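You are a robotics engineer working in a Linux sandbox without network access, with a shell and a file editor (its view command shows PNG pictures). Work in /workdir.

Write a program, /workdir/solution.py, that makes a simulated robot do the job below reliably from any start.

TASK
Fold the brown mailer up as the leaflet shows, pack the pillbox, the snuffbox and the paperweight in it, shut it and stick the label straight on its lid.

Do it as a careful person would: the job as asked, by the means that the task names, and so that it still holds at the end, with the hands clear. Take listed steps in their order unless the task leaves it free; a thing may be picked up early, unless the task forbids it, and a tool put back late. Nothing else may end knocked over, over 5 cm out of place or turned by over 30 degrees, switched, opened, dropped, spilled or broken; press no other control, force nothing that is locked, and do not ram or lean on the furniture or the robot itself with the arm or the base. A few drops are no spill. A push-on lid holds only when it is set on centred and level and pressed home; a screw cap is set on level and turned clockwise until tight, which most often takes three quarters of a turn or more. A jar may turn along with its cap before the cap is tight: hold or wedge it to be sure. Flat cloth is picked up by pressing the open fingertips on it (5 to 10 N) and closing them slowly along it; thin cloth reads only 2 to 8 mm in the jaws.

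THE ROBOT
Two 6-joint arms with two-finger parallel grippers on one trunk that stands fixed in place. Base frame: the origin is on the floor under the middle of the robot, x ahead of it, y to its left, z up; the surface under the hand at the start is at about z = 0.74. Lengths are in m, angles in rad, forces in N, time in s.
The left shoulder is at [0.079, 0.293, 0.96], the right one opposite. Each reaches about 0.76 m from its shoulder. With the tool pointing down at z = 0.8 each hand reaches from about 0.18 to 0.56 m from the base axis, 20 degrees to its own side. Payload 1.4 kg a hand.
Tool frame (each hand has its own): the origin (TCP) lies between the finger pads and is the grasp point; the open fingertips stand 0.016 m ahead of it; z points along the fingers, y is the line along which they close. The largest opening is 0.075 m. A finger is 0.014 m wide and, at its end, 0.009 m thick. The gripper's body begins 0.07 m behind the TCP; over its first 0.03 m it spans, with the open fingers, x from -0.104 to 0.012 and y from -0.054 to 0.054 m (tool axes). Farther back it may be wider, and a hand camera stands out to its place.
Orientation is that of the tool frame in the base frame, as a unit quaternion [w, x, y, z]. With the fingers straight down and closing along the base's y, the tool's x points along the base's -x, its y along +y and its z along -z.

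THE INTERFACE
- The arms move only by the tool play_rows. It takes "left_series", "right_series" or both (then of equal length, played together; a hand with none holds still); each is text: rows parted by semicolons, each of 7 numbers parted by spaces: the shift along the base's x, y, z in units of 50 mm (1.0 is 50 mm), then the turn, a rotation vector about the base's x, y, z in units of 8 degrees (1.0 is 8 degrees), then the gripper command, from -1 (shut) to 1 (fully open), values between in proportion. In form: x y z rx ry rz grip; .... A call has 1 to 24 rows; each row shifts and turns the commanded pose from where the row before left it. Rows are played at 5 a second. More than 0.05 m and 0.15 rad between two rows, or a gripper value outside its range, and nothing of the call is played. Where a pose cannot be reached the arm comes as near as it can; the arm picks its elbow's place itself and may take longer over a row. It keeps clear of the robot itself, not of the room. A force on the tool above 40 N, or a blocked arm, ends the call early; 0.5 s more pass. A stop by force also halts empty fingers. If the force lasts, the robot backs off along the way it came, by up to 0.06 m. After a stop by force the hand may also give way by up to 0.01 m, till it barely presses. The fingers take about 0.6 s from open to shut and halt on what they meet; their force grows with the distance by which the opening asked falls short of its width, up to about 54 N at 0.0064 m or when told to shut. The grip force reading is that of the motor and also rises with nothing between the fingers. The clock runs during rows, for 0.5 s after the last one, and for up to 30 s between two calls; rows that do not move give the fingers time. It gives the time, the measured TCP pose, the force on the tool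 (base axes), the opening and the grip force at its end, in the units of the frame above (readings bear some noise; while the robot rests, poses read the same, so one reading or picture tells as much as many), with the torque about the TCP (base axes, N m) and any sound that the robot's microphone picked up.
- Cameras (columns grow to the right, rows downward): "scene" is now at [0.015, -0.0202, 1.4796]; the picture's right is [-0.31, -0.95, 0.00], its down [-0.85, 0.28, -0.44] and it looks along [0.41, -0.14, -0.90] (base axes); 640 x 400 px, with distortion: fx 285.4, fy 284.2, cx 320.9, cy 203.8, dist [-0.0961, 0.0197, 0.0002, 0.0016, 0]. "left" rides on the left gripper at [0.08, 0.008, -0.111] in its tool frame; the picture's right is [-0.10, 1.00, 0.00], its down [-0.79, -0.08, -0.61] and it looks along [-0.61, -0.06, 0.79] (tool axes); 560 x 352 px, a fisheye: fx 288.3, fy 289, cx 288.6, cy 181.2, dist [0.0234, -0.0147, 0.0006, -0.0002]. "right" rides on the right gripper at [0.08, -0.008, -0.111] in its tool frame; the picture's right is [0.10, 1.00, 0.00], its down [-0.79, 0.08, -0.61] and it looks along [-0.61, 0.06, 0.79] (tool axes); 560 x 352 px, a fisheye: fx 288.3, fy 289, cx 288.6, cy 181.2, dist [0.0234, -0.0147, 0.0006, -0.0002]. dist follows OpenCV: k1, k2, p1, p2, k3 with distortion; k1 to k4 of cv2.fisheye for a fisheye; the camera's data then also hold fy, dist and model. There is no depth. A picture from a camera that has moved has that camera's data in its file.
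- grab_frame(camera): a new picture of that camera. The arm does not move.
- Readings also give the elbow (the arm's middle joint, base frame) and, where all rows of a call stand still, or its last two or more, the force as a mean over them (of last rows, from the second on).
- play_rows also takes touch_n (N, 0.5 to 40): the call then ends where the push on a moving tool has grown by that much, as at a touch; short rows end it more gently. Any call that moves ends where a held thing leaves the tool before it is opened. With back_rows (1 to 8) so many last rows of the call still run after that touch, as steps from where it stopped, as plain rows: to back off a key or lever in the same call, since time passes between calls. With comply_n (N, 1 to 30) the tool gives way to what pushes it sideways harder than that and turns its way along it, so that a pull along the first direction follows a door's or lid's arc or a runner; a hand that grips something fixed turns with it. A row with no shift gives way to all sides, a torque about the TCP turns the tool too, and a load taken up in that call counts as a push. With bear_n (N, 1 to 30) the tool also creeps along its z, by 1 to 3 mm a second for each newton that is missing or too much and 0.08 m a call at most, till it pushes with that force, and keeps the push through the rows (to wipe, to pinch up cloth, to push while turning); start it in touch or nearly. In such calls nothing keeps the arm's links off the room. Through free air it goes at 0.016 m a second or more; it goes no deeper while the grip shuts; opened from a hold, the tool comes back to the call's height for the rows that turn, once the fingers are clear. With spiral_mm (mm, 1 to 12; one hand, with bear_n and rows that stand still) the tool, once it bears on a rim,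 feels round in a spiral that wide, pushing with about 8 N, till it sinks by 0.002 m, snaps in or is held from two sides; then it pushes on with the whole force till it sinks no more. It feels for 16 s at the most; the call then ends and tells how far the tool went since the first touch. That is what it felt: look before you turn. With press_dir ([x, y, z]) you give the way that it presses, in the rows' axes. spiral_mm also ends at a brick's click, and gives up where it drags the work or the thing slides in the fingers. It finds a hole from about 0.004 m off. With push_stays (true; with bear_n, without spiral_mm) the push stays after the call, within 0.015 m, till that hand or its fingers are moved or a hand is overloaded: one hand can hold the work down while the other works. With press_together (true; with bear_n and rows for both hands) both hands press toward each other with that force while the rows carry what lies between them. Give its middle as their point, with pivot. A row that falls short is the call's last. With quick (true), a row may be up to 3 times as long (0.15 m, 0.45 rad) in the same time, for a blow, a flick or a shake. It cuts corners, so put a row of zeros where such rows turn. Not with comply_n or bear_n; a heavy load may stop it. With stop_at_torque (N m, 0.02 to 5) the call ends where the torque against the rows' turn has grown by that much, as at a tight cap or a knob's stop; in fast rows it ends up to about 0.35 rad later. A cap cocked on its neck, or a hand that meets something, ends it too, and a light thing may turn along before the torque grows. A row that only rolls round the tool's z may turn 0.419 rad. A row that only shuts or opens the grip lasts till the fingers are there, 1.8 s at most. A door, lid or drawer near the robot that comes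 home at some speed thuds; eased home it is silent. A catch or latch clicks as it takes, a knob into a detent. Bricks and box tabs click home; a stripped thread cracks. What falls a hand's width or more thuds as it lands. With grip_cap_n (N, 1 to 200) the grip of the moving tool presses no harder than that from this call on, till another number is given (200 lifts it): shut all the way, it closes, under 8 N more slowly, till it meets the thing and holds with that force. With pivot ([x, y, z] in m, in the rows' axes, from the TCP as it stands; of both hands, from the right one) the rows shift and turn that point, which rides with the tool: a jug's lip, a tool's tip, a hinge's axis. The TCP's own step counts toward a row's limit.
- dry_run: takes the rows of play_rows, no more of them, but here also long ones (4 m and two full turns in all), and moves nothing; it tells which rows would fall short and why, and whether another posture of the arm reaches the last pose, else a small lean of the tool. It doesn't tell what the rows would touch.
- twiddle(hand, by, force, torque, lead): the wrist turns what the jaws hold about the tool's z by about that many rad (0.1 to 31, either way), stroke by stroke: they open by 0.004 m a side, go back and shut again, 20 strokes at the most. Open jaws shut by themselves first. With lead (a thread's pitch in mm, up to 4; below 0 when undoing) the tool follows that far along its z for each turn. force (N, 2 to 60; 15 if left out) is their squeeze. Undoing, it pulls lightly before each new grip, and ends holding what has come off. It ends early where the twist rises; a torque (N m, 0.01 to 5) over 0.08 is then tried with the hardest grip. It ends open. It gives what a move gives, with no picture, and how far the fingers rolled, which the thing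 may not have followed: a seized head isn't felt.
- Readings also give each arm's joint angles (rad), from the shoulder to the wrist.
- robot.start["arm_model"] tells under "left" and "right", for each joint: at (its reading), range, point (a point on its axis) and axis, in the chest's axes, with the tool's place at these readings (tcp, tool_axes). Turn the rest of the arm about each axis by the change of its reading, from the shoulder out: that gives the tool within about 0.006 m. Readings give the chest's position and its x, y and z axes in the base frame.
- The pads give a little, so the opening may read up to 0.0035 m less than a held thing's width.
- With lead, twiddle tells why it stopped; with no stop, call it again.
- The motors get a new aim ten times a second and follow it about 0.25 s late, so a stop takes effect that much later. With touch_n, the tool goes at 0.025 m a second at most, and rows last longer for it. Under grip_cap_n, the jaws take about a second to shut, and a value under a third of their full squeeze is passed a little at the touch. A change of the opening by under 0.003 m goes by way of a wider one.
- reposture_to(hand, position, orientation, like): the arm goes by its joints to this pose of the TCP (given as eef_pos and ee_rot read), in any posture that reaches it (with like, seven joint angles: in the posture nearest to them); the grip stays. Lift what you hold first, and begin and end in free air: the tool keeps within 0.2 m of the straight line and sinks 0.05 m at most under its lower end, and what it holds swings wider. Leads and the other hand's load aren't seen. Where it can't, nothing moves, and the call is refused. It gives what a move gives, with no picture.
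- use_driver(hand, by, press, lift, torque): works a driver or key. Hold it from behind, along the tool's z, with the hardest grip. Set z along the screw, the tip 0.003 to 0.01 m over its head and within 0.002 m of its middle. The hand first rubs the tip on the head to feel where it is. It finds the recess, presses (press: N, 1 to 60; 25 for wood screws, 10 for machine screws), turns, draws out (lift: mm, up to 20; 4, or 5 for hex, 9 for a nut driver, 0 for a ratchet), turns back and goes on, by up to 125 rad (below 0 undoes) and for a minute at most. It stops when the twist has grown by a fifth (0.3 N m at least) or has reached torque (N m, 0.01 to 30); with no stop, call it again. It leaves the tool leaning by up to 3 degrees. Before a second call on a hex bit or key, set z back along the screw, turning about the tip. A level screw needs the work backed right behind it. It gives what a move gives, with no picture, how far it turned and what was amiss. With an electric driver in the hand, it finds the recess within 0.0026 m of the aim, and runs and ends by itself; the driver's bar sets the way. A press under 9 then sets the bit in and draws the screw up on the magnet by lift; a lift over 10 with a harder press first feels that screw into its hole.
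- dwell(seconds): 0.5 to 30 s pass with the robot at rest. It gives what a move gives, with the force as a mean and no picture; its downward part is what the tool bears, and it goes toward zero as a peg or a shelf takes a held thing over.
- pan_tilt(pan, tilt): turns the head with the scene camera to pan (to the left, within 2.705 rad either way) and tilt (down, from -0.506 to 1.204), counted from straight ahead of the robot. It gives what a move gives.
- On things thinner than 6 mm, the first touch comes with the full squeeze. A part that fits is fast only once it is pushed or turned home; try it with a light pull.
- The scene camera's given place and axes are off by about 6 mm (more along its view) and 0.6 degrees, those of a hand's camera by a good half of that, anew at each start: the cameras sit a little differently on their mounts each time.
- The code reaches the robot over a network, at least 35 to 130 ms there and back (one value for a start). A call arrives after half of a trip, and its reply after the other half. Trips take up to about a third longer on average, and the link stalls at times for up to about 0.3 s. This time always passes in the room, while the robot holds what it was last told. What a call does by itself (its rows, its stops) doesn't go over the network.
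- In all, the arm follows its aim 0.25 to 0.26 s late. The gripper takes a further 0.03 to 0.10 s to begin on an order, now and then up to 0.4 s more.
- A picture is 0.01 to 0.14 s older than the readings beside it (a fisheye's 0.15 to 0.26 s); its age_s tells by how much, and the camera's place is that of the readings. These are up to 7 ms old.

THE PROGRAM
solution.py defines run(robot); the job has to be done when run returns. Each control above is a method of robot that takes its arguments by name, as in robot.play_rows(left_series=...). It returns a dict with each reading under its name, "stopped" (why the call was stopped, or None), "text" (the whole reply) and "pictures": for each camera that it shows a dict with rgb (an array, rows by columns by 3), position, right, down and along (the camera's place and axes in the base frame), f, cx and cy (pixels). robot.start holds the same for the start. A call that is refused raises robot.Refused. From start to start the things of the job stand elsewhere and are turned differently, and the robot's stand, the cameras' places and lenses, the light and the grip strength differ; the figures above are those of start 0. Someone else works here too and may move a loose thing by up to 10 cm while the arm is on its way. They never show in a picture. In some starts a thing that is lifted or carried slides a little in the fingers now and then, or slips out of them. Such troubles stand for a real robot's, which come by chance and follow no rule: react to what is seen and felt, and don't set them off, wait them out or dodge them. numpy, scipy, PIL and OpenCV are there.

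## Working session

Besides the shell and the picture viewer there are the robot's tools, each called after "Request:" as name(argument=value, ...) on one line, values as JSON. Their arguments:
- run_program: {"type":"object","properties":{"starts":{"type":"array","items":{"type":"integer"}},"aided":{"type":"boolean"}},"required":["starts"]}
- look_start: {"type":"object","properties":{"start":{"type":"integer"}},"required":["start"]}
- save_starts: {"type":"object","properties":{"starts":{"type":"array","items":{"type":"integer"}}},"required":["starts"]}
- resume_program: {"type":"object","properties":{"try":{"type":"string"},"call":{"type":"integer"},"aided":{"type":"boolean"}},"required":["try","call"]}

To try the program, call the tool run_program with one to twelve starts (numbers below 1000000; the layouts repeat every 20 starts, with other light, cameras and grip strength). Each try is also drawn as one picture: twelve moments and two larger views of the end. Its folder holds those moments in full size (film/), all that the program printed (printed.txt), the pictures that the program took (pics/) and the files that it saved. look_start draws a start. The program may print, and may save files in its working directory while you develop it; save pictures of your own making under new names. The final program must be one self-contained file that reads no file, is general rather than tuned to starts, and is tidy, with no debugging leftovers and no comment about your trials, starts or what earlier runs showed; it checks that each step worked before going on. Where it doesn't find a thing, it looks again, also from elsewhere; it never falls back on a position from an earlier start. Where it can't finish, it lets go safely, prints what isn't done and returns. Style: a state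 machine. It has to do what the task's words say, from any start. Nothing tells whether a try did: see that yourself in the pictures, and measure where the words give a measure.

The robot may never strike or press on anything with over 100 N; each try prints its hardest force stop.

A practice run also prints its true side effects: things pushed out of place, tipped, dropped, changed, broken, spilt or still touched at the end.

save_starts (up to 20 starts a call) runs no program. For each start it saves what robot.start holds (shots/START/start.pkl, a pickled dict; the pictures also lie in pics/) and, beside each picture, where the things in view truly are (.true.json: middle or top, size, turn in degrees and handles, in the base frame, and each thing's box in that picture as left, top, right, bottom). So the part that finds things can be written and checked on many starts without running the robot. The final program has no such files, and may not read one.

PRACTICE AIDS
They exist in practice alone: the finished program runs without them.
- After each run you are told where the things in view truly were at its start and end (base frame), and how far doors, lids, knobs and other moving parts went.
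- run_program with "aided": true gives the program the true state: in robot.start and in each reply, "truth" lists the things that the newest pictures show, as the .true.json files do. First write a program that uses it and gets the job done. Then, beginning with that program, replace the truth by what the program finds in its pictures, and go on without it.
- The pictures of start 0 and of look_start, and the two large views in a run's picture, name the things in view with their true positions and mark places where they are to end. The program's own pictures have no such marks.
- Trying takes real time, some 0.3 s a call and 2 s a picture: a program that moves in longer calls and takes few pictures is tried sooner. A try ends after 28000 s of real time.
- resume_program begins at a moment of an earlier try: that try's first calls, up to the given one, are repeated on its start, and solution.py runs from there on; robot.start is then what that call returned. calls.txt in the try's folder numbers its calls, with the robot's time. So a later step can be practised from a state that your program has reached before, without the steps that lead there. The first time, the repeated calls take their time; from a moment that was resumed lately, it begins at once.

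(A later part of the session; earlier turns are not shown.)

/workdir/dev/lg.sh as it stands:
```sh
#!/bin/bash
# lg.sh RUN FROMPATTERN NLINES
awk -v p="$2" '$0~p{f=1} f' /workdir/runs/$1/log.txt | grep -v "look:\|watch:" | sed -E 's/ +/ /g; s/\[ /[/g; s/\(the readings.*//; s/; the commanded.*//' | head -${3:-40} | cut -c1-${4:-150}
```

```bash
cd /workdir && for r in runs/095_*; do echo "--- $r"; dev/lg.sh $(basename $r) "== fold_tuck" 70 150 | awk '/== shut_lid/{exit} {print}' | grep -E "wedge_tuck:12|lower_lid|seat_lid|GLANCE|left the tool|wedge_tuck:1[3-9]" | sed -E 's/ Lw=[0-9]+ Rw=[0-9]+//' ; done
```

```text
--- runs/095_start140
 455 wedge_tuck:12 r[34 6 130] d[-10 -1 6] g35 | F=88 B=88 lid=5 tuck=130 | (394.6 1.0 -1.4)
 456 lower_lid:12 r[-2 9 106] d[9 -4 13] g35 | F=88 B=91 lid=29 tuck=135 | (393.0 -1.1 -2.7)
 457 lower_lid:12 r[-22 11 82] d[7 -6 13] g35 | F=88 B=91 lid=53 tuck=135 | (390.3 -4.0 -5.2)
 GLANCE (402.8 -1.6 -1.5) -> (398.8 -5.2 -5.4) true (390.2 -3.8 -5.2)
 [call 463] stopped in row 5 (right hand): the held thing left the tool
 466 lower_lid:12 r[-33 8 67] d[1 -1 2] g35 | F=88 B=91 lid=68 tuck=128 | (390.9 -2.0 -6.6)
 466 lower_lid:12 r[-33 8 67] d[1 -1 2] g35 | F=88 B=91 lid=68 tuck=128 | (390.9 -2.0 -6.6)
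 GLANCE (398.8 -5.2 -5.4) -> (398.7 -3.3 -6.8) true (390.9 -2.0 -6.6)
 471 seat_lid:5 r[-49 9 58] d[-2 -7 -1] g43 | F=87 B=91 lid=91 tuck=88 | (389.2 -1.6 -7.2)
 472 seat_lid:7 r[-48 4 45] d[7 -1 3] g27 | F=89 B=91 lid=92 tuck=88 | (393.6 -0.8 -7.2)
 474 seat_lid:9 r[-49 6 47] d[-3 -3 2] g46 | F=89 B=91 lid=92 tuck=88 | (394.1 -0.8 -7.3)
--- runs/095_start141
 448 wedge_tuck:12 r[38 6 134] d[-11 -1 3] g34 | F=90 B=86 lid=6 tuck=125 | (386.9 47.9 3.5)
 449 lower_lid:12 r[-5 8 107] d[11 -3 14] g35 | F=90 B=91 lid=33 tuck=129 | (385.9 46.9 3.2)
 450 lower_lid:12 r[-26 10 82] d[9 -5 15] g35 | F=90 B=91 lid=57 tuck=128 | (383.7 43.8 0.9) t1
 GLANCE (388.2 43.6 3.3) -> (385.1 40.3 0.8) true (383.8 43.4 0.6)
 [call 456] stopped in row 5 (right hand): the held thing left the tool
 459 lower_lid:12 r[-35 9 71] d[-1 -2 -1] g35 | F=89 B=91 lid=67 tuck=122 | (383.7 43.9 0.2)
 459 lower_lid:12 r[-35 9 71] d[-1 -2 -1] g35 | F=89 B=91 lid=67 tuck=122 | (383.7 43.9 0.2)
 GLANCE (385.1 40.3 0.8) -> (384.0 40.2 0.3) true (383.7 43.9 0.2)
 464 seat_lid:5 r[-49 12 58] d[-3 -7 -1] g43 | F=82 B=91 lid=91 tuck=88 | (379.6 42.7 -0.3)
 465 seat_lid:7 r[-50 6 45] d[9 1 3] g27 | F=89 B=91 lid=92 tuck=88 | (382.2 43.4 -1.3)
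 467 seat_lid:9 r[-53 7 47] d[1 -1 1] g46 | F=89 B=91 lid=92 tuck=88 | (382.9 43.6 -1.4)
--- runs/095_start142
 489 wedge_tuck:12 r[37 6 135] d[-13 -1 1] g35 | F=89 B=87 lid=6 tuck=123 | (390.3 5.2 0.9)
 490 lower_lid:12 r[-7 13 108] d[12 -8 14] g33 | F=89 B=91 lid=34 tuck=132 | (384.3 1.4 -1.6)
 491 lower_lid:12 r[-30 14 80] d[12 -9 18] g32 | F=89 B=91 lid=59 tuck=131 | (381.3 -2.1 -4.6)
 GLANCE (395.9 -2.6 0.9) -> (384.8 -11.5 -5.4) true (378.1 -5.5 -5.8)
 497 lower_lid:12 r[-46 17 67] d[1 -6 3] g35 | F=85 B=91 lid=70 tuck=124 | (373.3 -7.8 -7.2)
 GLANCE (384.8 -11.5 -5.4) -> (378.0 -14.8 -7.4) true (373.2 -7.8 -7.2)
 502 seat_lid:5 r[-65 20 58] d[0 -10 0] g42 | F=83 B=91 lid=91 tuck=88 | (368.7 -9.7 -8.4)
 503 seat_lid:7 r[-62 15 46] d[8 -3 2] g27 | F=89 B=91 lid=92 tuck=88 | (370.9 -8.7 -8.6)
 505 seat_lid:9 r[-66 16 47] d[1 -5 1] g47 | F=89 B=91 lid=92 tuck=88 | (371.2 -8.7 -8.4)
--- runs/095_start143
 448 wedge_tuck:12 r[39 6 130] d[-12 -1 8] g38 | F=88 B=85 lid=5 tuck=129 | (407.0 13.8 -1.0)
 449 lower_lid:12 r[-6 14 98] d[12 -9 18] g34 | F=88 B=91 lid=35 tuck=137 | (402.9 9.9 -4.5)
 GLANCE (405.1 -3.8 -1.7) -> (400.2 -7.4 -5.6) true (402.8 9.2 -4.9)
 [call 455] stopped in row 8 (right hand): the held thing left the tool
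 458 lower_lid:12 r[-32 12 67] d[-2 -5 0] g35 | F=89 B=91 lid=66 tuck=131 | (398.7 9.8 -7.0)
 458 lower_lid:12 r[-32 12 67] d[-2 -5 0] g35 | F=89 B=91 lid=66 tuck=131 | (398.7 9.8 -7.0)
 GLANCE (400.2 -7.4 -5.6) -> (396.4 -6.8 -7.7) true (398.7 9.8 -7.0)
 463 seat_lid:5 r[-56 12 57] d[0 -8 1] g43 | F=87 B=91 lid=91 tuck=88 | (395.3 9.8 -7.7)
 464 seat_lid:7 r[-52 6 44] d[7 -2 4] g28 | F=89 B=91 lid=92 tuck=88 | (400.3 9.8 -8.6)
 466 seat_lid:9 r[-56 8 46] d[0 -5 3] g47 | F=89 B=91 lid=92 tuck=88 | (400.7 9.8 -8.7)
--- runs/095_start145
 572 wedge_tuck:12 r[32 6 133] d[-10 -1 2] g34 | F=89 B=83 lid=20 tuck=121 | (392.0 -10.2 0.0)
 573 lower_lid:12 r[-6 6 112] d[12 -1 10] g35 | F=89 B=83 lid=34 tuck=121 | (391.7 -10.2 -0.2)
 574 lower_lid:12 r[-28 10 84] d[11 -5 14] g35 | F=89 B=83 lid=59 tuck=120 | (389.0 -14.0 -0.6)
 GLANCE (393.2 -5.6 0.6) -> (389.7 -8.6 0.2) true (389.0 -14.0 -0.7)
 [call 580] stopped in row 5 (right hand): the held thing left the tool
 583 lower_lid:12 r[-37 5 72] d[3 3 -3] g34 | F=89 B=91 lid=69 tuck=105 | (395.0 -10.4 -0.1)
 583 lower_lid:12 r[-37 5 72] d[3 3 -3] g34 | F=89 B=91 lid=69 tuck=105 | (395.0 -10.4 -0.1)
 GLANCE (389.7 -8.6 0.2) -> (394.5 -5.7 0.7) true (395.4 -10.1 0.3)
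 588 seat_lid:5 r[-47 12 59] d[1 -7 -1] g43 | F=86 B=91 lid=91 tuck=88 | (395.3 -10.9 0.3)
 589 seat_lid:7 r[-41 7 46] d[6 -2 2] g27 | F=90 B=89 lid=93 tuck=86 | (396.1 -10.4 0.1)
 591 seat_lid:9 r[-45 8 47] d[-1 -2 2] g46 | F=90 B=89 lid=93 tuck=86 | (396.3 -10.1 0.3)
--- runs/095_start148
 439 wedge_tuck:12 r[39 6 133] d[-12 -1 4] g33 | F=89 B=84 lid=9 tuck=129 | (387.1 1.6 0.1)
 440 lower_lid:12 r[-7 10 105] d[14 -5 15] g35 | F=89 B=84 lid=33 tuck=132 | (384.8 -1.7 -2.0)
 441 lower_lid:12 r[-26 12 84] d[10 -7 13] g35 | F=89 B=84 lid=54 tuck=131 | (382.0 -4.0 -3.8)
 GLANCE (392.1 0.4 -0.1) -> (387.0 -4.0 -4.1) true (382.1 -3.9 -4.2)
 [call 447] stopped in row 5 (right hand): the held thing left the tool
 450 lower_lid:12 r[-37 10 69] d[1 -3 1] g35 | F=89 B=91 lid=68 tuck=125 | (380.3 -4.8 -6.0)
 450 lower_lid:12 r[-37 10 69] d[1 -3 1] g35 | F=89 B=91 lid=68 tuck=125 | (380.3 -4.8 -6.0)
 GLANCE (387.0 -4.0 -4.1) -> (385.1 -4.6 -6.1) true (380.3 -4.7 -5.9)
 455 seat_lid:5 r[-54 12 59] d[-1 -7 -1] g43 | F=88 B=91 lid=91 tuck=88 | (379.1 -4.7 -6.5)
 456 seat_lid:7 r[-51 4 46] d[7 2 2] g27 | F=89 B=91 lid=92 tuck=88 | (382.7 -3.3 -7.2)
 458 seat_lid:9 r[-54 7 48] d[-1 -2 1] g47 | F=89 B=91 lid=92 tuck=88 | (382.6 -3.3 -7.0)
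--- runs/095_start149
 470 wedge_tuck:12 r[42 9 129] d[-16 -4 8] g25 | F=89 B=88 lid=5 tuck=141 | (406.9 45.0 -0.7)
 471 lower_lid:12 r[10 15 101] d[2 -10 17] g35 | F=89 B=91 lid=19 tuck=138 | (403.0 42.1 -3.7)
 472 lower_lid:12 r[-10 15 86] d[0 -10 11] g35 | F=89 B=91 lid=42 tuck=138 | (400.2 41.0 -5.6) t2
 GLANCE (402.0 51.5 -0.4) -> (392.8 48.0 -5.5) true (396.7 39.7 -6.3)
 478 lower_lid:12 r[-28 15 73] d[-6 -8 -1] g35 | F=89 B=91 lid=54 tuck=137 | (385.3 39.1 -8.9)
 479 lower_lid:12 r[-29 15 70] d[-5 -9 2] g36 | F=89 B=91 lid=56 tuck=136 | (385.3 39.1 -8.9)
 GLANCE (392.8 48.0 -5.5) -> (381.1 47.8 -8.3) true (385.3 39.1 -8.9)
 484 seat_lid:5 r[-59 5 56] d[-9 -3 1] g44 | F=89 B=91 lid=91 tuck=88 | (377.1 42.8 -11.3)
 485 seat_lid:7 r[-66 0 45] d[9 4 4] g27 | F=89 B=91 lid=91 tuck=91 | (382.4 48.9 -11.0)
 487 seat_lid:9 r[-67 6 45] d[-2 -4 3] g46 | F=89 B=91 lid=91 tuck=90 | (382.8 48.8 -11.2)
--- runs/095_start151
 453 wedge_tuck:12 r[38 6 133] d[-12 -1 3] g34 | F=88 B=87 lid=5 tuck=126 | (390.4 -11.6 -0.9)
 454 lower_lid:12 r[-3 7 108] d[9 -2 12] g35 | F=88 B=91 lid=30 tuck=131 | (389.6 -12.9 -1.0)
 455 lower_lid:12 r[-24 10 83] d[8 -5 14] g35 | F=88 B=91 lid=54 tuck=130 | (386.9 -16.1 -3.5)
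 GLANCE (397.1 -3.8 -0.7) -> (392.5 -6.9 -3.2) true (386.7 -15.9 -3.6)
 [call 461] stopped in row 5 (right hand): the held thing left the tool
 464 lower_lid:12 r[-36 9 68] d[1 -2 2] g35 | F=88 B=91 lid=68 tuck=125 | (383.3 -17.0 -5.1)
 464 lower_lid:12 r[-36 9 68] d[1 -2 2] g35 | F=88 B=91 lid=68 tuck=125 | (383.3 -17.0 -5.1)
 GLANCE (392.5 -6.9 -3.2) -> (389.5 -7.8 -4.8) true (383.6 -17.0 -5.2)
 469 seat_lid:5 r[-52 12 58] d[-3 -6 -1] g44 | F=87 B=91 lid=91 tuck=88 | (381.7 -17.2 -5.6)
 470 seat_lid:7 r[-51 7 45] d[7 -1 3] g27 | F=89 B=91 lid=91 tuck=88 | (385.0 -16.6 -5.8)
 472 seat_lid:9 r[-54 8 47] d[-2 -3 2] g47 | F=89 B=91 lid=91 tuck=88 | (385.1 -16.1 -5.8)
--- runs/095_start152
 443 wedge_tuck:12 r[37 6 132] d[-12 -1 4] g35 | F=89 B=85 lid=7 tuck=128 | (403.0 44.6 -0.6)
 444 lower_lid:12 r[-5 9 103] d[11 -4 16] g35 | F=89 B=85 lid=32 tuck=135 | (401.0 42.8 -2.4)
 [call 445] stopped in row 5 (right hand): the held thing left the tool
 448 lower_lid:12 l[-66 51 2] d[6 -3 1] g0 r[-22 12 84] d[7 -7 12] g35 | F=89 B=85 lid=52 tuck=133 | (399.3 39.9 -6.0)
 448 lower_lid:12 r[-22 12 84] d[7 -7 12] g35 | F=89 B=85 lid=52 tuck=133 | (399.3 39.9 -6.0)
 GLANCE (399.0 44.3 -1.0) -> (396.4 39.9 -6.3) true (399.2 40.0 -5.9)
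 [call 454] stopped in row 5 (right hand): the held thing left the tool
 457 lower_lid:12 r[-33 9 67] d[0 -2 2] g34 | F=89 B=91 lid=68 tuck=126 | (399.1 40.1 -6.9)
 457 lower_lid:12 r[-33 9 67] d[0 -2 2] g34 | F=89 B=91 lid=68 tuck=126 | (399.1 40.1 -6.9)
 GLANCE (396.4 39.9 -6.3) -> (396.0 40.0 -7.4) true (399.1 40.1 -6.9)
 462 seat_lid:5 r[-48 10 58] d[-3 -6 -1] g43 | F=86 B=91 lid=91 tuck=88 | (397.8 40.3 -7.3)
 463 seat_lid:7 r[-47 6 45] d[8 0 4] g27 | F=90 B=91 lid=92 tuck=88 | (402.1 40.8 -7.5)
 465 seat_lid:9 r[-49 8 46] d[-2 -4 3] g47 | F=90 B=91 lid=92 tuck=88 | (402.1 40.7 -7.3)
--- runs/095_start153
 454 wedge_tuck:12 r[32 7 131] d[-7 -2 6] g32 | F=89 B=88 lid=9 tuck=129 | (390.9 7.1 1.2)
 455 lower_lid:12 r[-5 9 108] d[13 -4 12] g35 | F=89 B=91 lid=32 tuck=129 | (389.0 6.4 0.6)
 456 lower_lid:12 r[-26 12 84] d[11 -7 13] g35 | F=89 B=91 lid=55 tuck=128 | (386.0 3.8 -0.0)
 GLANCE (390.6 2.9 1.3) -> (385.8 0.1 0.7) true (386.0 3.9 -0.0)
 [call 462] stopped in row 5 (right hand): the held thing left the tool
 465 lower_lid:12 r[-33 10 68] d[0 -3 2] g34 | F=89 B=91 lid=68 tuck=125 | (387.3 4.9 0.3)
 465 lower_lid:12 r[-33 10 68] d[0 -3 2] g34 | F=89 B=91 lid=68 tuck=125 | (387.3 4.9 0.3)
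 GLANCE (385.8 0.1 0.7) -> (386.1 0.3 0.2) true (387.4 4.9 0.3)
 470 seat_lid:5 r[-55 14 57] d[3 -7 1] g43 | F=83 B=91 lid=91 tuck=88 | (385.0 4.4 -0.6)
 471 seat_lid:7 r[-52 9 43] d[11 -2 5] g27 | F=89 B=91 lid=92 tuck=88 | (387.0 5.0 0.0)
 473 seat_lid:9 r[-53 11 46] d[1 -5 3] g47 | F=89 B=91 lid=92 tuck=88 | (387.1 5.1 -0.0)
--- runs/095_start158
 431 wedge_tuck:12 r[38 6 135] d[-12 -1 2] g34 | F=88 B=86 lid=6 tuck=124 | (403.1 -4.8 -1.2)
 432 lower_lid:12 r[-7 7 108] d[13 -2 13] g35 | F=88 B=91 lid=33 tuck=126 | (402.6 -6.0 -1.4)
 433 lower_lid:12 r[-28 11 81] d[10 -6 16] g35 | F=88 B=91 lid=57 tuck=125 | (400.0 -10.8 -4.0)
 [call 434] stopped in row 3 (right hand): the held thing left the tool
 GLANCE (402.5 -3.0 -1.3) -> (401.2 -7.4 -4.6) true (401.0 -10.0 -4.4)
 [call 442] stopped in row 4 (right hand): the held thing left the tool
 445 lower_lid:12 r[-35 7 71] d[2 0 -1] g34 | F=88 B=91 lid=67 tuck=113 | (405.1 -6.7 -3.6)
 445 lower_lid:12 r[-35 7 71] d[2 0 -1] g34 | F=88 B=91 lid=67 tuck=113 | (405.1 -6.7 -3.6)
 GLANCE (401.2 -7.4 -4.6) -> (405.7 -4.1 -4.0) true (405.1 -6.8 -3.7)
 450 seat_lid:5 r[-37 11 57] d[-7 -7 1] g43 | F=83 B=89 lid=94 tuck=85 | (395.1 -10.0 -4.5)
 451 seat_lid:7 r[-43 5 49] d[10 -1 0] g26 | F=82 B=83 lid=100 tuck=85 | (399.7 -5.2 -5.5) t10
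 453 seat_lid:9 r[-41 8 48] d[-3 -4 1] g46 | F=82 B=82 lid=100 tuck=84 | (389.9 -8.5 -6.9) t2
--- runs/095_start159
 433 wedge_tuck:12 r[39 7 133] d[-14 -2 4] g33 | F=89 B=84 lid=10 tuck=127 | (400.1 3.1 0.1)
 434 lower_lid:12 r[-7 9 105] d[14 -4 16] g35 | F=89 B=84 lid=34 tuck=130 | (398.7 1.9 -0.9)
 435 lower_lid:12 r[-25 13 79] d[9 -8 18] g35 | F=89 B=84 lid=58 tuck=130 | (396.9 -1.6 -2.7)
 GLANCE (396.9 -1.5 0.1) -> (394.0 -4.4 -2.5) true (396.9 -1.6 -2.7)
 [call 441] stopped in row 5 (right hand): the held thing left the tool
 444 lower_lid:12 r[-33 10 68] d[0 -3 3] g35 | F=89 B=91 lid=67 tuck=126 | (397.1 -0.9 -3.1)
 444 lower_lid:12 r[-33 10 68] d[0 -3 3] g35 | F=89 B=91 lid=67 tuck=126 | (397.1 -0.9 -3.1)
 GLANCE (394.0 -4.4 -2.5) -> (393.9 -3.7 -3.1) true (397.1 -0.9 -3.1)
 449 seat_lid:5 r[-52 11 57] d[2 -7 0] g43 | F=88 B=91 lid=91 tuck=88 | (393.6 -1.8 -3.9)
 450 seat_lid:7 r[-50 6 44] d[10 -1 5] g27 | F=90 B=91 lid=92 tuck=88 | (398.2 -0.3 -3.7)
 452 seat_lid:9 r[-53 7 46] d[2 -2 2] g46 | F=90 B=91 lid=92 tuck=88 | (398.8 -0.3 -3.9)
```

```bash
cd /workdir && ls runs/095_start149 | head -30; grep -E "^ *(469|470|471)\b" runs/095_start149/calls.txt | cut -c1-1500; grep -n "" runs/095_start149/log.txt | grep -E " (470|471) " | cut -c1-600; cat dev/harness.py | head -150
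```

```text
calls.txt
film
film.png
log.txt
pics
printed.txt
snap_0105_survey.pkl
snap_0113_survey.pkl
snap_0131_survey.pkl
snap_0146_survey.pkl
snap_0158_survey.pkl
snap_0166_survey.pkl
snap_0184_survey.pkl
snap_0197_survey.pkl
snap_0214_survey.pkl
snap_0231_survey.pkl
snap_0245_survey.pkl
snap_0257_survey.pkl
snap_0269_survey.pkl
snap_0281_survey.pkl
snap_0301_survey.pkl
snap_0313_survey.pkl
snap_0325_survey.pkl
snap_0347_survey.pkl
snap_0356_survey.pkl
snap_0374_survey.pkl
snap_0392_survey.pkl
snap_0414_survey.pkl
snap_0426_survey.pkl
snap_0440_survey.pkl
469 951.2 s play_rows
470 954.4 s play_rows
471 956.3 s play_rows
439:  470 wedge_tuck:12  r[ 42   9 129] d[-16  -4   8] g25 | F=89 B=88 lid=5 tuck=141 Lw=86 Rw=83 | (406.9 45.0 -0.7)
445:  471 lower_lid:12  r[ 10  15 101] d[  2 -10  17] g35 | F=89 B=91 lid=19 tuck=138 Lw=86 Rw=83 | (403.0 42.1 -3.7)


# ---- DEV HARNESS
import pickle, os, time, traceback, inspect, sys, types
np.set_printoptions(linewidth=200, suppress=True, precision=1)
TRUE_NAME={'front':'front wall','back':'back wall','lid':'lid','tuck':'tuck flap'}
CENTRE={'front':(-78.9,0),'back':(78.9,0),'lid':(156.2,0),'tuck':(230.2,0)}
for _h in HANDS:
    for _a,_b,_c in (('front ear','front ear',(-77.7,117.3)),('back ear','back ear',(77.7,117.3)),('wing','lid wing',(157,106.8)),('outer','outer wall',(0,126)),('top','wall top',(0,156.8)),('inner','inner wall',(0,187))):
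        TRUE_NAME[_h+' '+_a]=_h+' '+_b; CENTRE[_h+' '+_a]=(_c[0],_c[1]*SIDE[_h])
CFG=dict(truth=True,stop=None,resume=None,snap=True)
_LOG=[None]
def log(*a):
    if _LOG[0] is None: _LOG[0]=open(CFG.get('log','log.txt'),'w')
    print(*a,file=_LOG[0],flush=True)
SPENT,CALLS=Counter(),Counter()
class Spy:
    def __init__(s, robot, n=0):
        s.r=robot; s.start=robot.start; s.Refused=robot.Refused; s.n=n; s.truth={}; s.now={}; s.clock=0; s.take(robot.start)
    def take(s,r):
        s.clock=r.get('clock',s.clock)
        if r.get('truth'):
            s.now={t['name'].replace('brown mailer ',''):t for t in r['truth']}
            for k in ('brown mailer','label feeder','label','pillbox','snuffbox','paperweight'):
                if k in s.now and k in s.truth and k!='label':
                    d=np.linalg.norm(np.subtract(s.now[k]['centre'],s.truth[k]['centre']))
                    if d>0.02: log('   MOVED',k,'%d mm'%(d*1000),s.now[k]['centre'],s.now[k]['yaw'],s.now[k]['tilt'],'call',s.n)
            s.truth.update(s.now)
    def __getattr__(s, name):
        def call(**k):
            s.n+=1
            t0=time.time(); r=getattr(s.r,name)(**k); SPENT[name]+=time.time()-t0; CALLS[name]+=1
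            if name!='dry_run': s.take(r)
            if name in('play_rows','dwell'):
                ex=[l for l in r['text'].split('\n') if l and not l.startswith(('left_','right_','clock','chest','head','left joints','right joints','stops so far'))]
                if ex or r['stopped']: log('   [call %d]'%s.n,r['stopped'],ex)
            return r
        return call
def _mkpose(p,R): return Pose(p,R)
_m=types.ModuleType('devmod'); _m._mkpose=_mkpose; _mkpose.__module__='devmod'; sys.modules['devmod']=_m
Pose.__reduce__=lambda s:(_mkpose,(s.p,s.R))
def short(n): return ''.join({'right':'R','left':'L','outer':'o','inner':'i','top':'t','front':'F','back':'B','ear':'e','wing':'w'}.get(w,w) for w in n.split())
def fmt_angles(a,hide=()): return ' '.join('%s=%d'%(short(n),round(v)) for n,v in a.items() if abs(v)>=1 and n not in hide)
def true_angles(T): return {n:T[k]['now'] for n,k in TRUE_NAME.items() if k in T}
def true_mailer(T,now=None):
    now=now or T; A=true_angles(T); P=Mailer(Pose(),A).panel_poses()
    pairs=[(P[n].apply(np.r_[CENTRE[n],1.4]*MM),now[k]['centre']) for n,k in TRUE_NAME.items() if k in now and ('wing' not in n and n not in('lid','tuck') and 'ear' not in n or abs(A.get('back',0))<1)]
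    if 'brown mailer' in now: pairs+=[(np.zeros(3),now['brown mailer']['centre'])]*2
    if len(pairs)<3: return None
    a,b=(np.array(x)[:,:2] for x in zip(*pairs)); a0,b0=a-a.mean(0),b-b.mean(0)
    yaw=np.degrees(np.arctan2((a0[:,0]*b0[:,1]-a0[:,1]*b0[:,0]).sum(),(a0*b0).sum()))
    if np.sqrt((a0**2).sum())<0.1 and 'brown mailer' in now: yaw=now['brown mailer']['yaw']+90
    return Mailer(Pose.level(*(b.mean(0)-about(EZ,yaw)[:2,:2]@a.mean(0)),yaw),A)
def fmt_pose(p): return '(%.1f %.1f %.1f)'%(p.p[0]*1000,p.p[1]*1000,p.yaw)
def status(rig,hide=()):
    s=rig.robot; m=true_mailer(s.truth,s.now)
    return fmt_angles(true_angles(s.truth),hide)+(' | '+fmt_pose(m.pose)+(' t%d'%s.now['brown mailer']['tilt'] if s.now.get('brown mailer',{}).get('tilt') else '') if m else '')
def pack_view(v): return dict(rgb=v.rgb,focal=v.focal,centre=v.centre,dist=v.dist,fisheye=v.fisheye,pose=(v.pose.p,v.pose.R),name=v.name)
def unpack_view(d): return View(dict(rgb=d['rgb'],f=d['focal'][0],fy=d['focal'][1],cx=d['centre'][0]+.5,cy=d['centre'][1]+.5,dist=d['dist'],model='fisheye' if d['fisheye'] else ''),Pose(*d['pose']),d['name'])
JOB=[None]
def snap(rig,views,tag,**kw):
    if CFG['snap']:
        pickle.dump(dict(views=[pack_view(v) for v in views],truth=rig.robot.truth,now=rig.robot.now,off=getattr(JOB[0],'off',Pose()),
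        hands={h:(rig.tip(h).p,rig.tip(h).R,rig.opening(h),rig.joints(h)) for h in HANDS},**kw),open('snap_%04d_%s.pkl'%(rig.robot.n,tag),'wb'))
def unsnap(path):
    d=pickle.load(open(path,'rb'))
    if 'views' in d: d['views']=[unpack_view(v) for v in d['views']]
    else: d['views']=[unpack_view(d)]
    return d
def watch_plays(job):
    rig=job.rig; orig=rig.play
    def play(rows,*a,**k):
        ok=orig(rows,*a,**k); f=sys._getframe(1)
        while f.f_code.co_name in('move','grip','stroke','play'): f=f.f_back
        box=job.mailer.pose if job.mailer else Pose()
        log('  %3d %s:%d'%(rig.robot.n,f.f_code.co_name,f.f_lineno-f.f_code.co_firstlineno),'' if ok else 'STOP',
            *['%s%s d%s g%d'%(h[0],Side(box,h).local(rig.tip(h).p).round().astype(int),(Side(box,h).local(rig.aimed(h).p)-Side(box,h).local(rig.tip(h).p)).round().astype(int),rig.opening(h)*1000) for h in rows],'|',status(rig,HIDE[0]))
        return ok
    rig.play=play
HIDE=[()]
_fit_mailer=fit_mailer
def fit_mailer(views,before,expected,fixed):
    t0=time.process_time(); m,q=_fit_mailer(views,before,expected,fixed); job=JOB[0]
    if job:
        s=job.rig.robot; t=true_mailer(s.truth,s.now); bad=''
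        if t:
            e=t.pose.step_to(m.pose); bad='err(%.0f %.0f %.1f) '%(e[0]*1000,e[1]*1000,np.degrees(e[5]))
            bad+=' '.join('%s %d/%d'%(short(n),m[n],t[n]) for n in NAMES[1:] if TRUE_NAME[n] in s.now and abs(m[n]-t[n])>(3.5 if n in('front','back','lid') else 7) and n not in fixed and n.split()[-1] not in('top','inner'))
        log('  SEEN q%d %.1fs'%(q,time.process_time()-t0),fmt_angles({n:v for n,v in m.angles.items() if abs(v)>4 and n not in fixed}),fmt_pose(m.pose),bad)
        snap(job.rig,views,'survey',before=(before.pose,before.angles),expected=expected,fixed=fixed)
    return m,q
class LogEyes(Eyes):
    def err(s,name,P,turn=0):
        t=s.rig.robot.truth.get(name)
        return name+' '+('None' if P is None else fmt_pose(P)+(' err %s %d'%(((P.p[:2]-t['centre'][:2])/MM).round(),wrap(P.yaw-t['yaw']-turn,180)) if t else ''))
    def find_blank(s,attempt):
        b=Eyes.find_blank(s,attempt); t=true_mailer(s.rig.robot.truth,s.rig.robot.now); log('  BLANK',b and fmt_pose(b),t and fmt_pose(t.pose)); return b
    def find_things(s):
        r=Eyes.find_things(s); log('  THINGS',*[s.err(n,P) for n,P in r.items()]); return r
    def look_closely(s,name,spot,grasp):
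        r=Eyes.look_closely(s,name,spot,grasp); log('  CLOSE',s.err(name,r),grasp); return r
    def find_label(s):
        r=Eyes.find_label(s); log('  LABEL',s.err('label',r,90)); return r
    def look_at_label(s,label):
        r=Eyes.look_at_label(s,label); log('  LABEL',s.err('label',r,90)); return r
    def label_slip(s,hold):
        r=Eyes.label_slip(s,hold); log('  SLIP',r and fmt_pose(r),hold); return r
    def survey(s,*a):
        r=Eyes.survey(s,*a)
        if is_shut(r,22): log('  GAPE',round(180-r['lid']-r['back']))
        return r
    def glance(s,mailer,expected,fixed):
        V=[]; lk=s.rig.look; s.rig.look=lambda *a,**k:V.append(lk(*a,**k)) or V[-1]
        r=Eyes.glance(s,mailer,expected,fixed); del s.rig.look; t=true_mailer(s.rig.robot.truth,s.rig.robot.now)
        log('  GLANCE',fmt_pose(mailer.pose),'->',r and fmt_pose(r),'true',t and fmt_pose(t.pose)); snap(s.rig,V,'glance',before=(mailer.pose,mailer.angles),expected=expected(r or mailer.pose),fixed=fixed); return r
    def label_on_lid(s,box):
        r=Eyes.label_on_lid(s,box); log('  ONLID',r and fmt_pose(r)); return r
_feel=feel_lid
def feel_lid(rig,side):
    r=_feel(rig,side)
    if JOB[0]: log('  FELT',np.round(r).astype(int))
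    return r
_run=run
def run(robot):
    t0=time.time(); job=JOB[0]=Job(Spy(robot)); rig=job.rig; job.eyes=LogEyes(rig); watch_plays(job); state=job.find_blank
    lg=globals()['let_go']
    def let_go_logged(r): log('LET GO',traceback.format_exc()[-420:]); lg(r)
    globals()['let_go']=let_go_logged
    try:
        while state and state.__name__!=CFG['stop']:
            last=rig.robot.n
            if len(job.locked)==2: HIDE[0]=[n for n in PANELS if 'ear' in n or n.split()[-1] in STRIP]
            nxt=job.step(state)
            if rig.robot.n!=last: log('== %s from call %d t=%d real=%d:'%(state.__name__,last,rig.robot.clock,time.time()-t0),status(rig))
            if state.__name__ in CFG: CFG[state.__name__](job)
            state=nxt
        if 'after' in CFG: CFG['after'](job)
    except Failure as e: print('FAILURE',state.__name__,e); log('FAILURE',e)
    except Exception: print(traceback.format_exc()[-400:]); log(traceback.format_exc())
    print('end t=%d cpu=%d'%(rig.robot.clock,time.process_time()),status(rig,HIDE[0]))
    log('spent',{k:(CALLS[k],round(v)) for k,v in SPENT.items()})
    log('repeats',{k:v for k,v in job.attempts.items() if v>1})
```

```bash
cd /workdir && for r in runs/095_*; do echo "--- $r"; dev/lg.sh $(basename $r) "== fold_tuck" 70 150 | awk '/== shut_lid/{exit} {print}' | awk '/wedge_tuck:1[2-9]|lower_lid:12/{match($0,/g[0-9]+ \|/); g=substr($0,RSTART,RLENGTH-2); match($0,/lid=[0-9]+ tuck=[0-9]+/); printf "\n%s %s %s ::", $2, g, substr($0,RSTART,RLENGTH); w=1; next} /GLANCE/{printf " G"; w=1; next} /FELT/{if(w){printf " %s %s %s %s", $2,$3,$4,$5}; w=0}'; echo; done
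```

```text
--- runs/095_start140

wedge_tuck:12 g35 lid=5 tuck=130 :: [-1 127 28 41]
lower_lid:12 g35 lid=29 tuck=135 :: [34 128 36 39]
lower_lid:12 g35 lid=53 tuck=135 :: [58 122 31 36] G [57 127 35 39]
lower_lid:12 g35 lid=68 tuck=128 ::
lower_lid:12 g35 lid=68 tuck=128 :: [70 118 28 35] G [70 119 29 35]
--- runs/095_start141

wedge_tuck:12 g34 lid=6 tuck=125 :: [-4 124 24 39]
lower_lid:12 g35 lid=33 tuck=129 :: [35 124 32 37]
lower_lid:12 g35 lid=57 tuck=128 :: [60 117 27 35] G [59 122 30 36]
lower_lid:12 g35 lid=67 tuck=122 ::
lower_lid:12 g35 lid=67 tuck=122 :: [68 114 24 34] G [67 116 25 35]
--- runs/095_start142

wedge_tuck:12 g35 lid=6 tuck=123 :: [-3 122 23 39]
lower_lid:12 g33 lid=34 tuck=132 :: [37 123 30 34]
lower_lid:12 g32 lid=59 tuck=131 :: [63 113 24 30] G [64 126 34 34]
lower_lid:12 g35 lid=70 tuck=124 :: [72 110 23 32] G [70 121 30 35]
--- runs/095_start143

wedge_tuck:12 g38 lid=5 tuck=129 :: [-6 128 28 45]
lower_lid:12 g34 lid=35 tuck=137 :: [41 130 37 38] G [38 133 40 42]
lower_lid:12 g35 lid=66 tuck=131 ::
lower_lid:12 g35 lid=66 tuck=131 :: [69 121 29 36] G [68 125 32 38]
--- runs/095_start145

wedge_tuck:12 g34 lid=20 tuck=121 :: [1 122 26 38]
lower_lid:12 g35 lid=34 tuck=121 :: [34 117 29 33]
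lower_lid:12 g35 lid=59 tuck=120 :: [60 111 26 32] G [59 116 29 33]
lower_lid:12 g34 lid=69 tuck=105 ::
lower_lid:12 g34 lid=69 tuck=105 :: [68 111 22 33] G [69 104 18 32]
--- runs/095_start148

wedge_tuck:12 g33 lid=9 tuck=129 :: [-4 127 25 39]
lower_lid:12 g35 lid=33 tuck=132 :: [37 123 32 37]
lower_lid:12 g35 lid=54 tuck=131 :: [58 116 26 35] G [57 124 31 38]
lower_lid:12 g35 lid=68 tuck=125 ::
lower_lid:12 g35 lid=68 tuck=125 :: [70 114 25 34] G [69 118 27 35]
--- runs/095_start149

wedge_tuck:12 g25 lid=5 tuck=141 :: [-3 140 29 36]
lower_lid:12 g35 lid=19 tuck=138 :: [25 140 44 51]
lower_lid:12 g35 lid=42 tuck=138 :: [49 135 37 47] G [45 142 45 54]
lower_lid:12 g35 lid=54 tuck=137 :: [62 132 36 44]
lower_lid:12 g36 lid=56 tuck=136 :: [64 130 36 43] G [59 142 46 53]
--- runs/095_start151

wedge_tuck:12 g34 lid=5 tuck=126 :: [-3 125 25 40]
lower_lid:12 g35 lid=30 tuck=131 :: [33 125 32 39]
lower_lid:12 g35 lid=54 tuck=130 :: [58 119 28 36] G [56 125 32 39]
lower_lid:12 g35 lid=68 tuck=125 ::
lower_lid:12 g35 lid=68 tuck=125 :: [71 113 25 33] G [70 119 28 35]
--- runs/095_start152

wedge_tuck:12 g35 lid=7 tuck=128 :: [-3 126 26 41]
lower_lid:12 g35 lid=32 tuck=135 :: [37 127 35 38]
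lower_lid:12 g35 lid=52 tuck=133 ::
lower_lid:12 g35 lid=52 tuck=133 :: [57 121 29 37] G [56 126 32 38]
lower_lid:12 g34 lid=68 tuck=126 ::
lower_lid:12 g34 lid=68 tuck=126 :: [71 116 26 34] G [71 117 27 34]
--- runs/095_start153

wedge_tuck:12 g32 lid=9 tuck=129 :: [2 128 28 37]
lower_lid:12 g35 lid=32 tuck=129 :: [35 122 34 36]
lower_lid:12 g35 lid=55 tuck=128 :: [59 115 28 33] G [57 121 32 35]
lower_lid:12 g34 lid=68 tuck=125 ::
lower_lid:12 g34 lid=68 tuck=125 :: [70 119 29 35] G [70 119 28 35]
--- runs/095_start158

wedge_tuck:12 g34 lid=6 tuck=124 :: [-4 123 23 39]
lower_lid:12 g35 lid=33 tuck=126 :: [36 120 30 36]
lower_lid:12 g35 lid=57 tuck=125 :: [61 114 26 33] G [61 112 26 33]
lower_lid:12 g34 lid=67 tuck=113 ::
lower_lid:12 g34 lid=67 tuck=113 :: [69 109 21 33] G [70 102 18 32]
--- runs/095_start159

wedge_tuck:12 g33 lid=10 tuck=127 :: [-4 128 25 39]
lower_lid:12 g35 lid=34 tuck=130 :: [38 124 33 36]
lower_lid:12 g35 lid=58 tuck=130 :: [61 119 29 35] G [61 123 32 36]
lower_lid:12 g35 lid=67 tuck=126 ::
lower_lid:12 g35 lid=67 tuck=126 :: [70 116 27 34] G [70 117 27 34]
```

```bash
cd /workdir && for r in runs/08[5-9]_* runs/09[0-5]_*; do [ -f $r/log.txt ] || continue; a=$(grep -E "wedge_tuck:(1[2-9])" $r/log.txt | head -1 | sed -E 's/.* (g[0-9]+) \|.* lid=([0-9]+) tuck=([0-9]+).*/\1 \2 \3/'); m=$(grep -E "wedge_tuck|lower_lid" $r/log.txt | sed -E 's/.*tuck=([0-9]+).*/\1/' | head -8 | tr '\n' ' '); e=$(grep -E "^== " $r/log.txt | tail -1 | sed -E 's/== ([a-z_]+).* (F=[0-9]+ B=[0-9]+ lid=[0-9]+ tuck=[0-9]+).*/\1 \2/' | cut -c1-60); [ -n "$a" ] && echo "$(basename $r) $a | $m | $e"; done
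```

```text
089_start60 g53 1 46 | 46 137 82 82 82 82 82 82  | shut_lid F=91 B=91 lid=51 tuck=71
089_start65 g53 7 45 | 45 126 136 88 86 86 86  | stick_label F=88 B=91 lid=59 tuck=62
089_start67 g54 5 46 | 46 135  | stick_label F=84 B=91 lid=83 tuck=94
089_start68 g53 4 45 | 45 134 80 80 80 80 80 80  | shut_lid F=91 B=89 lid=34 tuck=80
089_start70 g53 1 46 | 46 136 82 82 82 82 82 82  | shut_lid F=91 B=91 lid=53 tuck=75
089_start72 g53 1 46 | 46 136 80 80 80 80 80 80  | shut_lid F=91 B=89 lid=38 tuck=80
089_start73 g53 7 44 | 44 130 88 88  | check_parcel F=89 B=91 lid=91 tuck=88
089_start74 g53 1 46 | 46 134 88 87 90 122  | check_parcel F=89 B=91 lid=91 tuck=88
089_start78 g53 1 46 | 46 133  | check_parcel F=83 B=91 lid=91 tuck=88
091_start80 g53 1 46 | 46 137  | shut_lid F=86 B=91 lid=91 tuck=88
091_start81 g53 4 45 | 45 136  | check_parcel F=89 B=91 lid=90 tuck=90
091_start82 g53 1 46 | 46 136  | shut_lid F=86 B=91 lid=91 tuck=88
091_start83 g53 6 44 | 44 136  | check_parcel F=89 B=91 lid=89 tuck=91
091_start84 g53 1 46 | 46 137  | check_parcel F=88 B=91 lid=91 tuck=88
091_start85 g54 6 44 | 44 136  | shut_lid F=86 B=91 lid=91 tuck=88
091_start86 g53 1 46 | 46 134  | shut_lid F=86 B=91 lid=91 tuck=88
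091_start87 g53 10 42 | 42 48 46 34 44  | shut_lid F=91 B=91 lid=55 tuck=36
091_start88 g52 1 46 | 46 138 85 140  | shut_lid F=89 B=91 lid=79 tuck=98
091_start89 g54 14 38 | 38 44 38 38  | shut_lid F=91 B=91 lid=55 tuck=32
091_start90 g52 1 46 | 46 136  | shut_lid F=86 B=91 lid=91 tuck=88
091_start92 g54 1 44 | 44 127 137 88 142  | shut_lid F=88 B=91 lid=78 tuck=99
092_start107 g32 16 128 | 43 128 126 123 123  | check_parcel F=83 B=91 lid=91 tuck=88
092_start108 g33 6 129 | 46 129 149 127  | check_parcel F=88 B=91 lid=91 tuck=88
092_start109   459 wedge_tuck:12  r[ 46  13 126] d[-19  -8   9] g48 | F=89 B=83 lid=-3 tuck=98 Lw=86 Rw=83 | (392.7 45.1 0.1) t1 | 45 98 93 93 92 92 98 42  | shut_lid F=91 B=91 lid=54 tuck=43
092_start112 g32 6 131 | 46 131 134 132  | check_parcel F=89 B=91 lid=91 tuck=88
092_start94 g33 9 131 | 44 131 135 128 128  | check_parcel F=89 B=91 lid=91 tuck=88
092_start95 g33 7 133 | 46 133 137 130 130  | check_parcel F=89 B=91 lid=91 tuck=88
092_start96 g33 15 126 | 44 126 131 126 126  | check_parcel F=87 B=91 lid=91 tuck=88
092_start97 g33 6 131 | 46 131 143 141 136 83 134 130  | check_parcel F=89 B=91 lid=80 tuck=98
092_start98 g34 12 126 | 45 126 127 122 122  | check_parcel F=83 B=91 lid=91 tuck=88
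092_start99 g33 11 130 | 45 130 130 130  | check_parcel F=88 B=91 lid=91 tuck=88
093_start121 g33 6 129 | 46 129 137 136 136  | check_parcel F=89 B=91 lid=91 tuck=88
093_start122 g35 4 128 | 45 128 133 141 133 133 84 131  | shut_lid F=89 B=91 lid=27 tuck=68
093_start123 g33 4 131 | 46 131 139 138 139 84 123 120  | shut_lid F=88 B=91 lid=28 tuck=78
093_start125 g32 9 130 | 44 130 131 137 135  | check_parcel F=89 B=91 lid=91 tuck=88
093_start128 g33 9 126 | 45 126 138 105 105 61 128 130  | shut_lid F=89 B=91 lid=26 tuck=66
093_start131 g34 6 128 | 45 128 132 131 124 124  | check_parcel F=89 B=91 lid=91 tuck=88
093_start132 g35 6 129 | 46 129 134 134 128 128  | check_parcel F=83 B=91 lid=91 tuck=88
093_start133 g35 23 119 | 43 119 113 102 102  | check_parcel F=91 B=90 lid=93 tuck=86
093_start134 g34 6 128 | 46 128 131 131 126 126  | turn_box F=90 B=91 lid=92 tuck=88
093_start137 g35 7 124 | 45 124 125 123 118 118  | check_parcel F=89 B=91 lid=91 tuck=88
094_start122 g35 37 55 | 39 55 51 48     box = wedge_tuck(rig, mailer) and lower_lid(rig, mailer.pose, locate)   File "solution.py", line 1586, in lower_lid AttributeError: Can't get local object 'lower_lid.<locals>.<lambda>'  | fold_tuck F=89 B=88 lid=10 tuck=39
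094_start123 g35 6 40 | 41 40 43     box = wedge_tuck(rig, mailer) and lower_lid(rig, mailer.pose, locate)   File "solution.py", line 1586, in lower_lid AttributeError: Can't get local object 'lower_lid.<locals>.<lambda>'  | fold_tuck F=88 B=91 lid=10 tuck=37
094_start124 g35 37 51 | 39 51 49 47     box = wedge_tuck(rig, mailer) and lower_lid(rig, mailer.pose, locate)   File "solution.py", line 1586, in lower_lid AttributeError: Can't get local object 'lower_lid.<locals>.<lambda>'  | fold_tuck F=89 B=91 lid=10 tuck=39
094_start126 g34 38 64 | 37 64 60 49     box = wedge_tuck(rig, mailer) and lower_lid(rig, mailer.pose, locate)   File "solution.py", line 1586, in lower_lid AttributeError: Can't get local object 'lower_lid.<locals>.<lambda>'  | fold_tuck F=89 B=90 lid=10 tuck=37
094_start127 g36 4 43 | 40 43 46     box = wedge_tuck(rig, mailer) and lower_lid(rig, mailer.pose, locate)   File "solution.py", line 1586, in lower_lid AttributeError: Can't get local object 'lower_lid.<locals>.<lambda>'  | fold_tuck F=89 B=91 lid=10 tuck=40
094_start128 g34 26 115 | 47 115 107     box = wedge_tuck(rig, mailer) and lower_lid(rig, mailer.pose, locate)   File "solution.py", line 1586, in lower_lid AttributeError: Can't get local object 'lower_lid.<locals>.<lambda>'  | fold_tuck F=89 B=83 lid=10 tuck=47
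094_start129 g38 2 43 | 43 43 46     box = wedge_tuck(rig, mailer) and lower_lid(rig, mailer.pose, locate)   File "solution.py", line 1586, in lower_lid AttributeError: Can't get local object 'lower_lid.<locals>.<lambda>'  | shut_lid F=88 B=90 lid=7 tuck=44
094_start130 g34 6 40 | 43 40 42     box = wedge_tuck(rig, mailer) and lower_lid(rig, mailer.pose, locate)   File "solution.py", line 1586, in lower_lid AttributeError: Can't get local object 'lower_lid.<locals>.<lambda>'  | fold_tuck F=89 B=90 lid=11 tuck=42
094_start134 g35 6 45 | 41 45 46     box = wedge_tuck(rig, mailer) and lower_lid(rig, mailer.pose, locate)   File "solution.py", line 1586, in lower_lid AttributeError: Can't get local object 'lower_lid.<locals>.<lambda>'  | fold_tuck F=89 B=87 lid=11 tuck=43
094_start135 g35 6 38 | 40 38 40     box = wedge_tuck(rig, mailer) and lower_lid(rig, mailer.pose, locate)   File "solution.py", line 1586, in lower_lid AttributeError: Can't get local object 'lower_lid.<locals>.<lambda>'  | fold_tuck F=89 B=91 lid=10 tuck=36
094_start136 g35 6 40 | 43 40 45     box = wedge_tuck(rig, mailer) and lower_lid(rig, mailer.pose, locate)   File "solution.py", line 1586, in lower_lid AttributeError: Can't get local object 'lower_lid.<locals>.<lambda>'  | fold_tuck F=89 B=91 lid=9 tuck=38
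095_start140 g35 5 130 | 45 130 135 135 128 128  | check_parcel F=89 B=91 lid=91 tuck=88
095_start141 g34 6 125 | 46 125 129 128 122 122  | check_parcel F=89 B=91 lid=91 tuck=88
095_start142 g35 6 123 | 45 123 132 131 124  | check_parcel F=89 B=91 lid=91 tuck=88
095_start143 g38 5 129 | 46 129 137 131 131  | check_parcel F=89 B=91 lid=91 tuck=88
095_start145 g34 20 121 | 44 121 121 120 105 105  | check_parcel F=90 B=91 lid=92 tuck=88
095_start148 g33 9 129 | 45 129 132 131 125 125  | check_parcel F=89 B=91 lid=91 tuck=88
095_start149 g25 5 141 | 46 141 138 138 137 136  | check_parcel F=89 B=91 lid=80 tuck=98
095_start151 g34 5 126 | 45 126 131 130 125 125  | check_parcel F=89 B=91 lid=91 tuck=88
095_start152 g35 7 128 | 45 128 135 133 133 126 126  | take_label F=90 B=91 lid=92 tuck=88
095_start153 g32 9 129 | 45 129 129 128 125 125  | check_parcel F=89 B=91 lid=91 tuck=88
095_start158 g34 6 124 | 46 124 126 125 113 113  | check_parcel F=83 B=87 lid=96 tuck=83
095_start159 g33 10 127 | 46 127 130 130 126 126  | check_parcel F=89 B=91 lid=91 tuck=88
```

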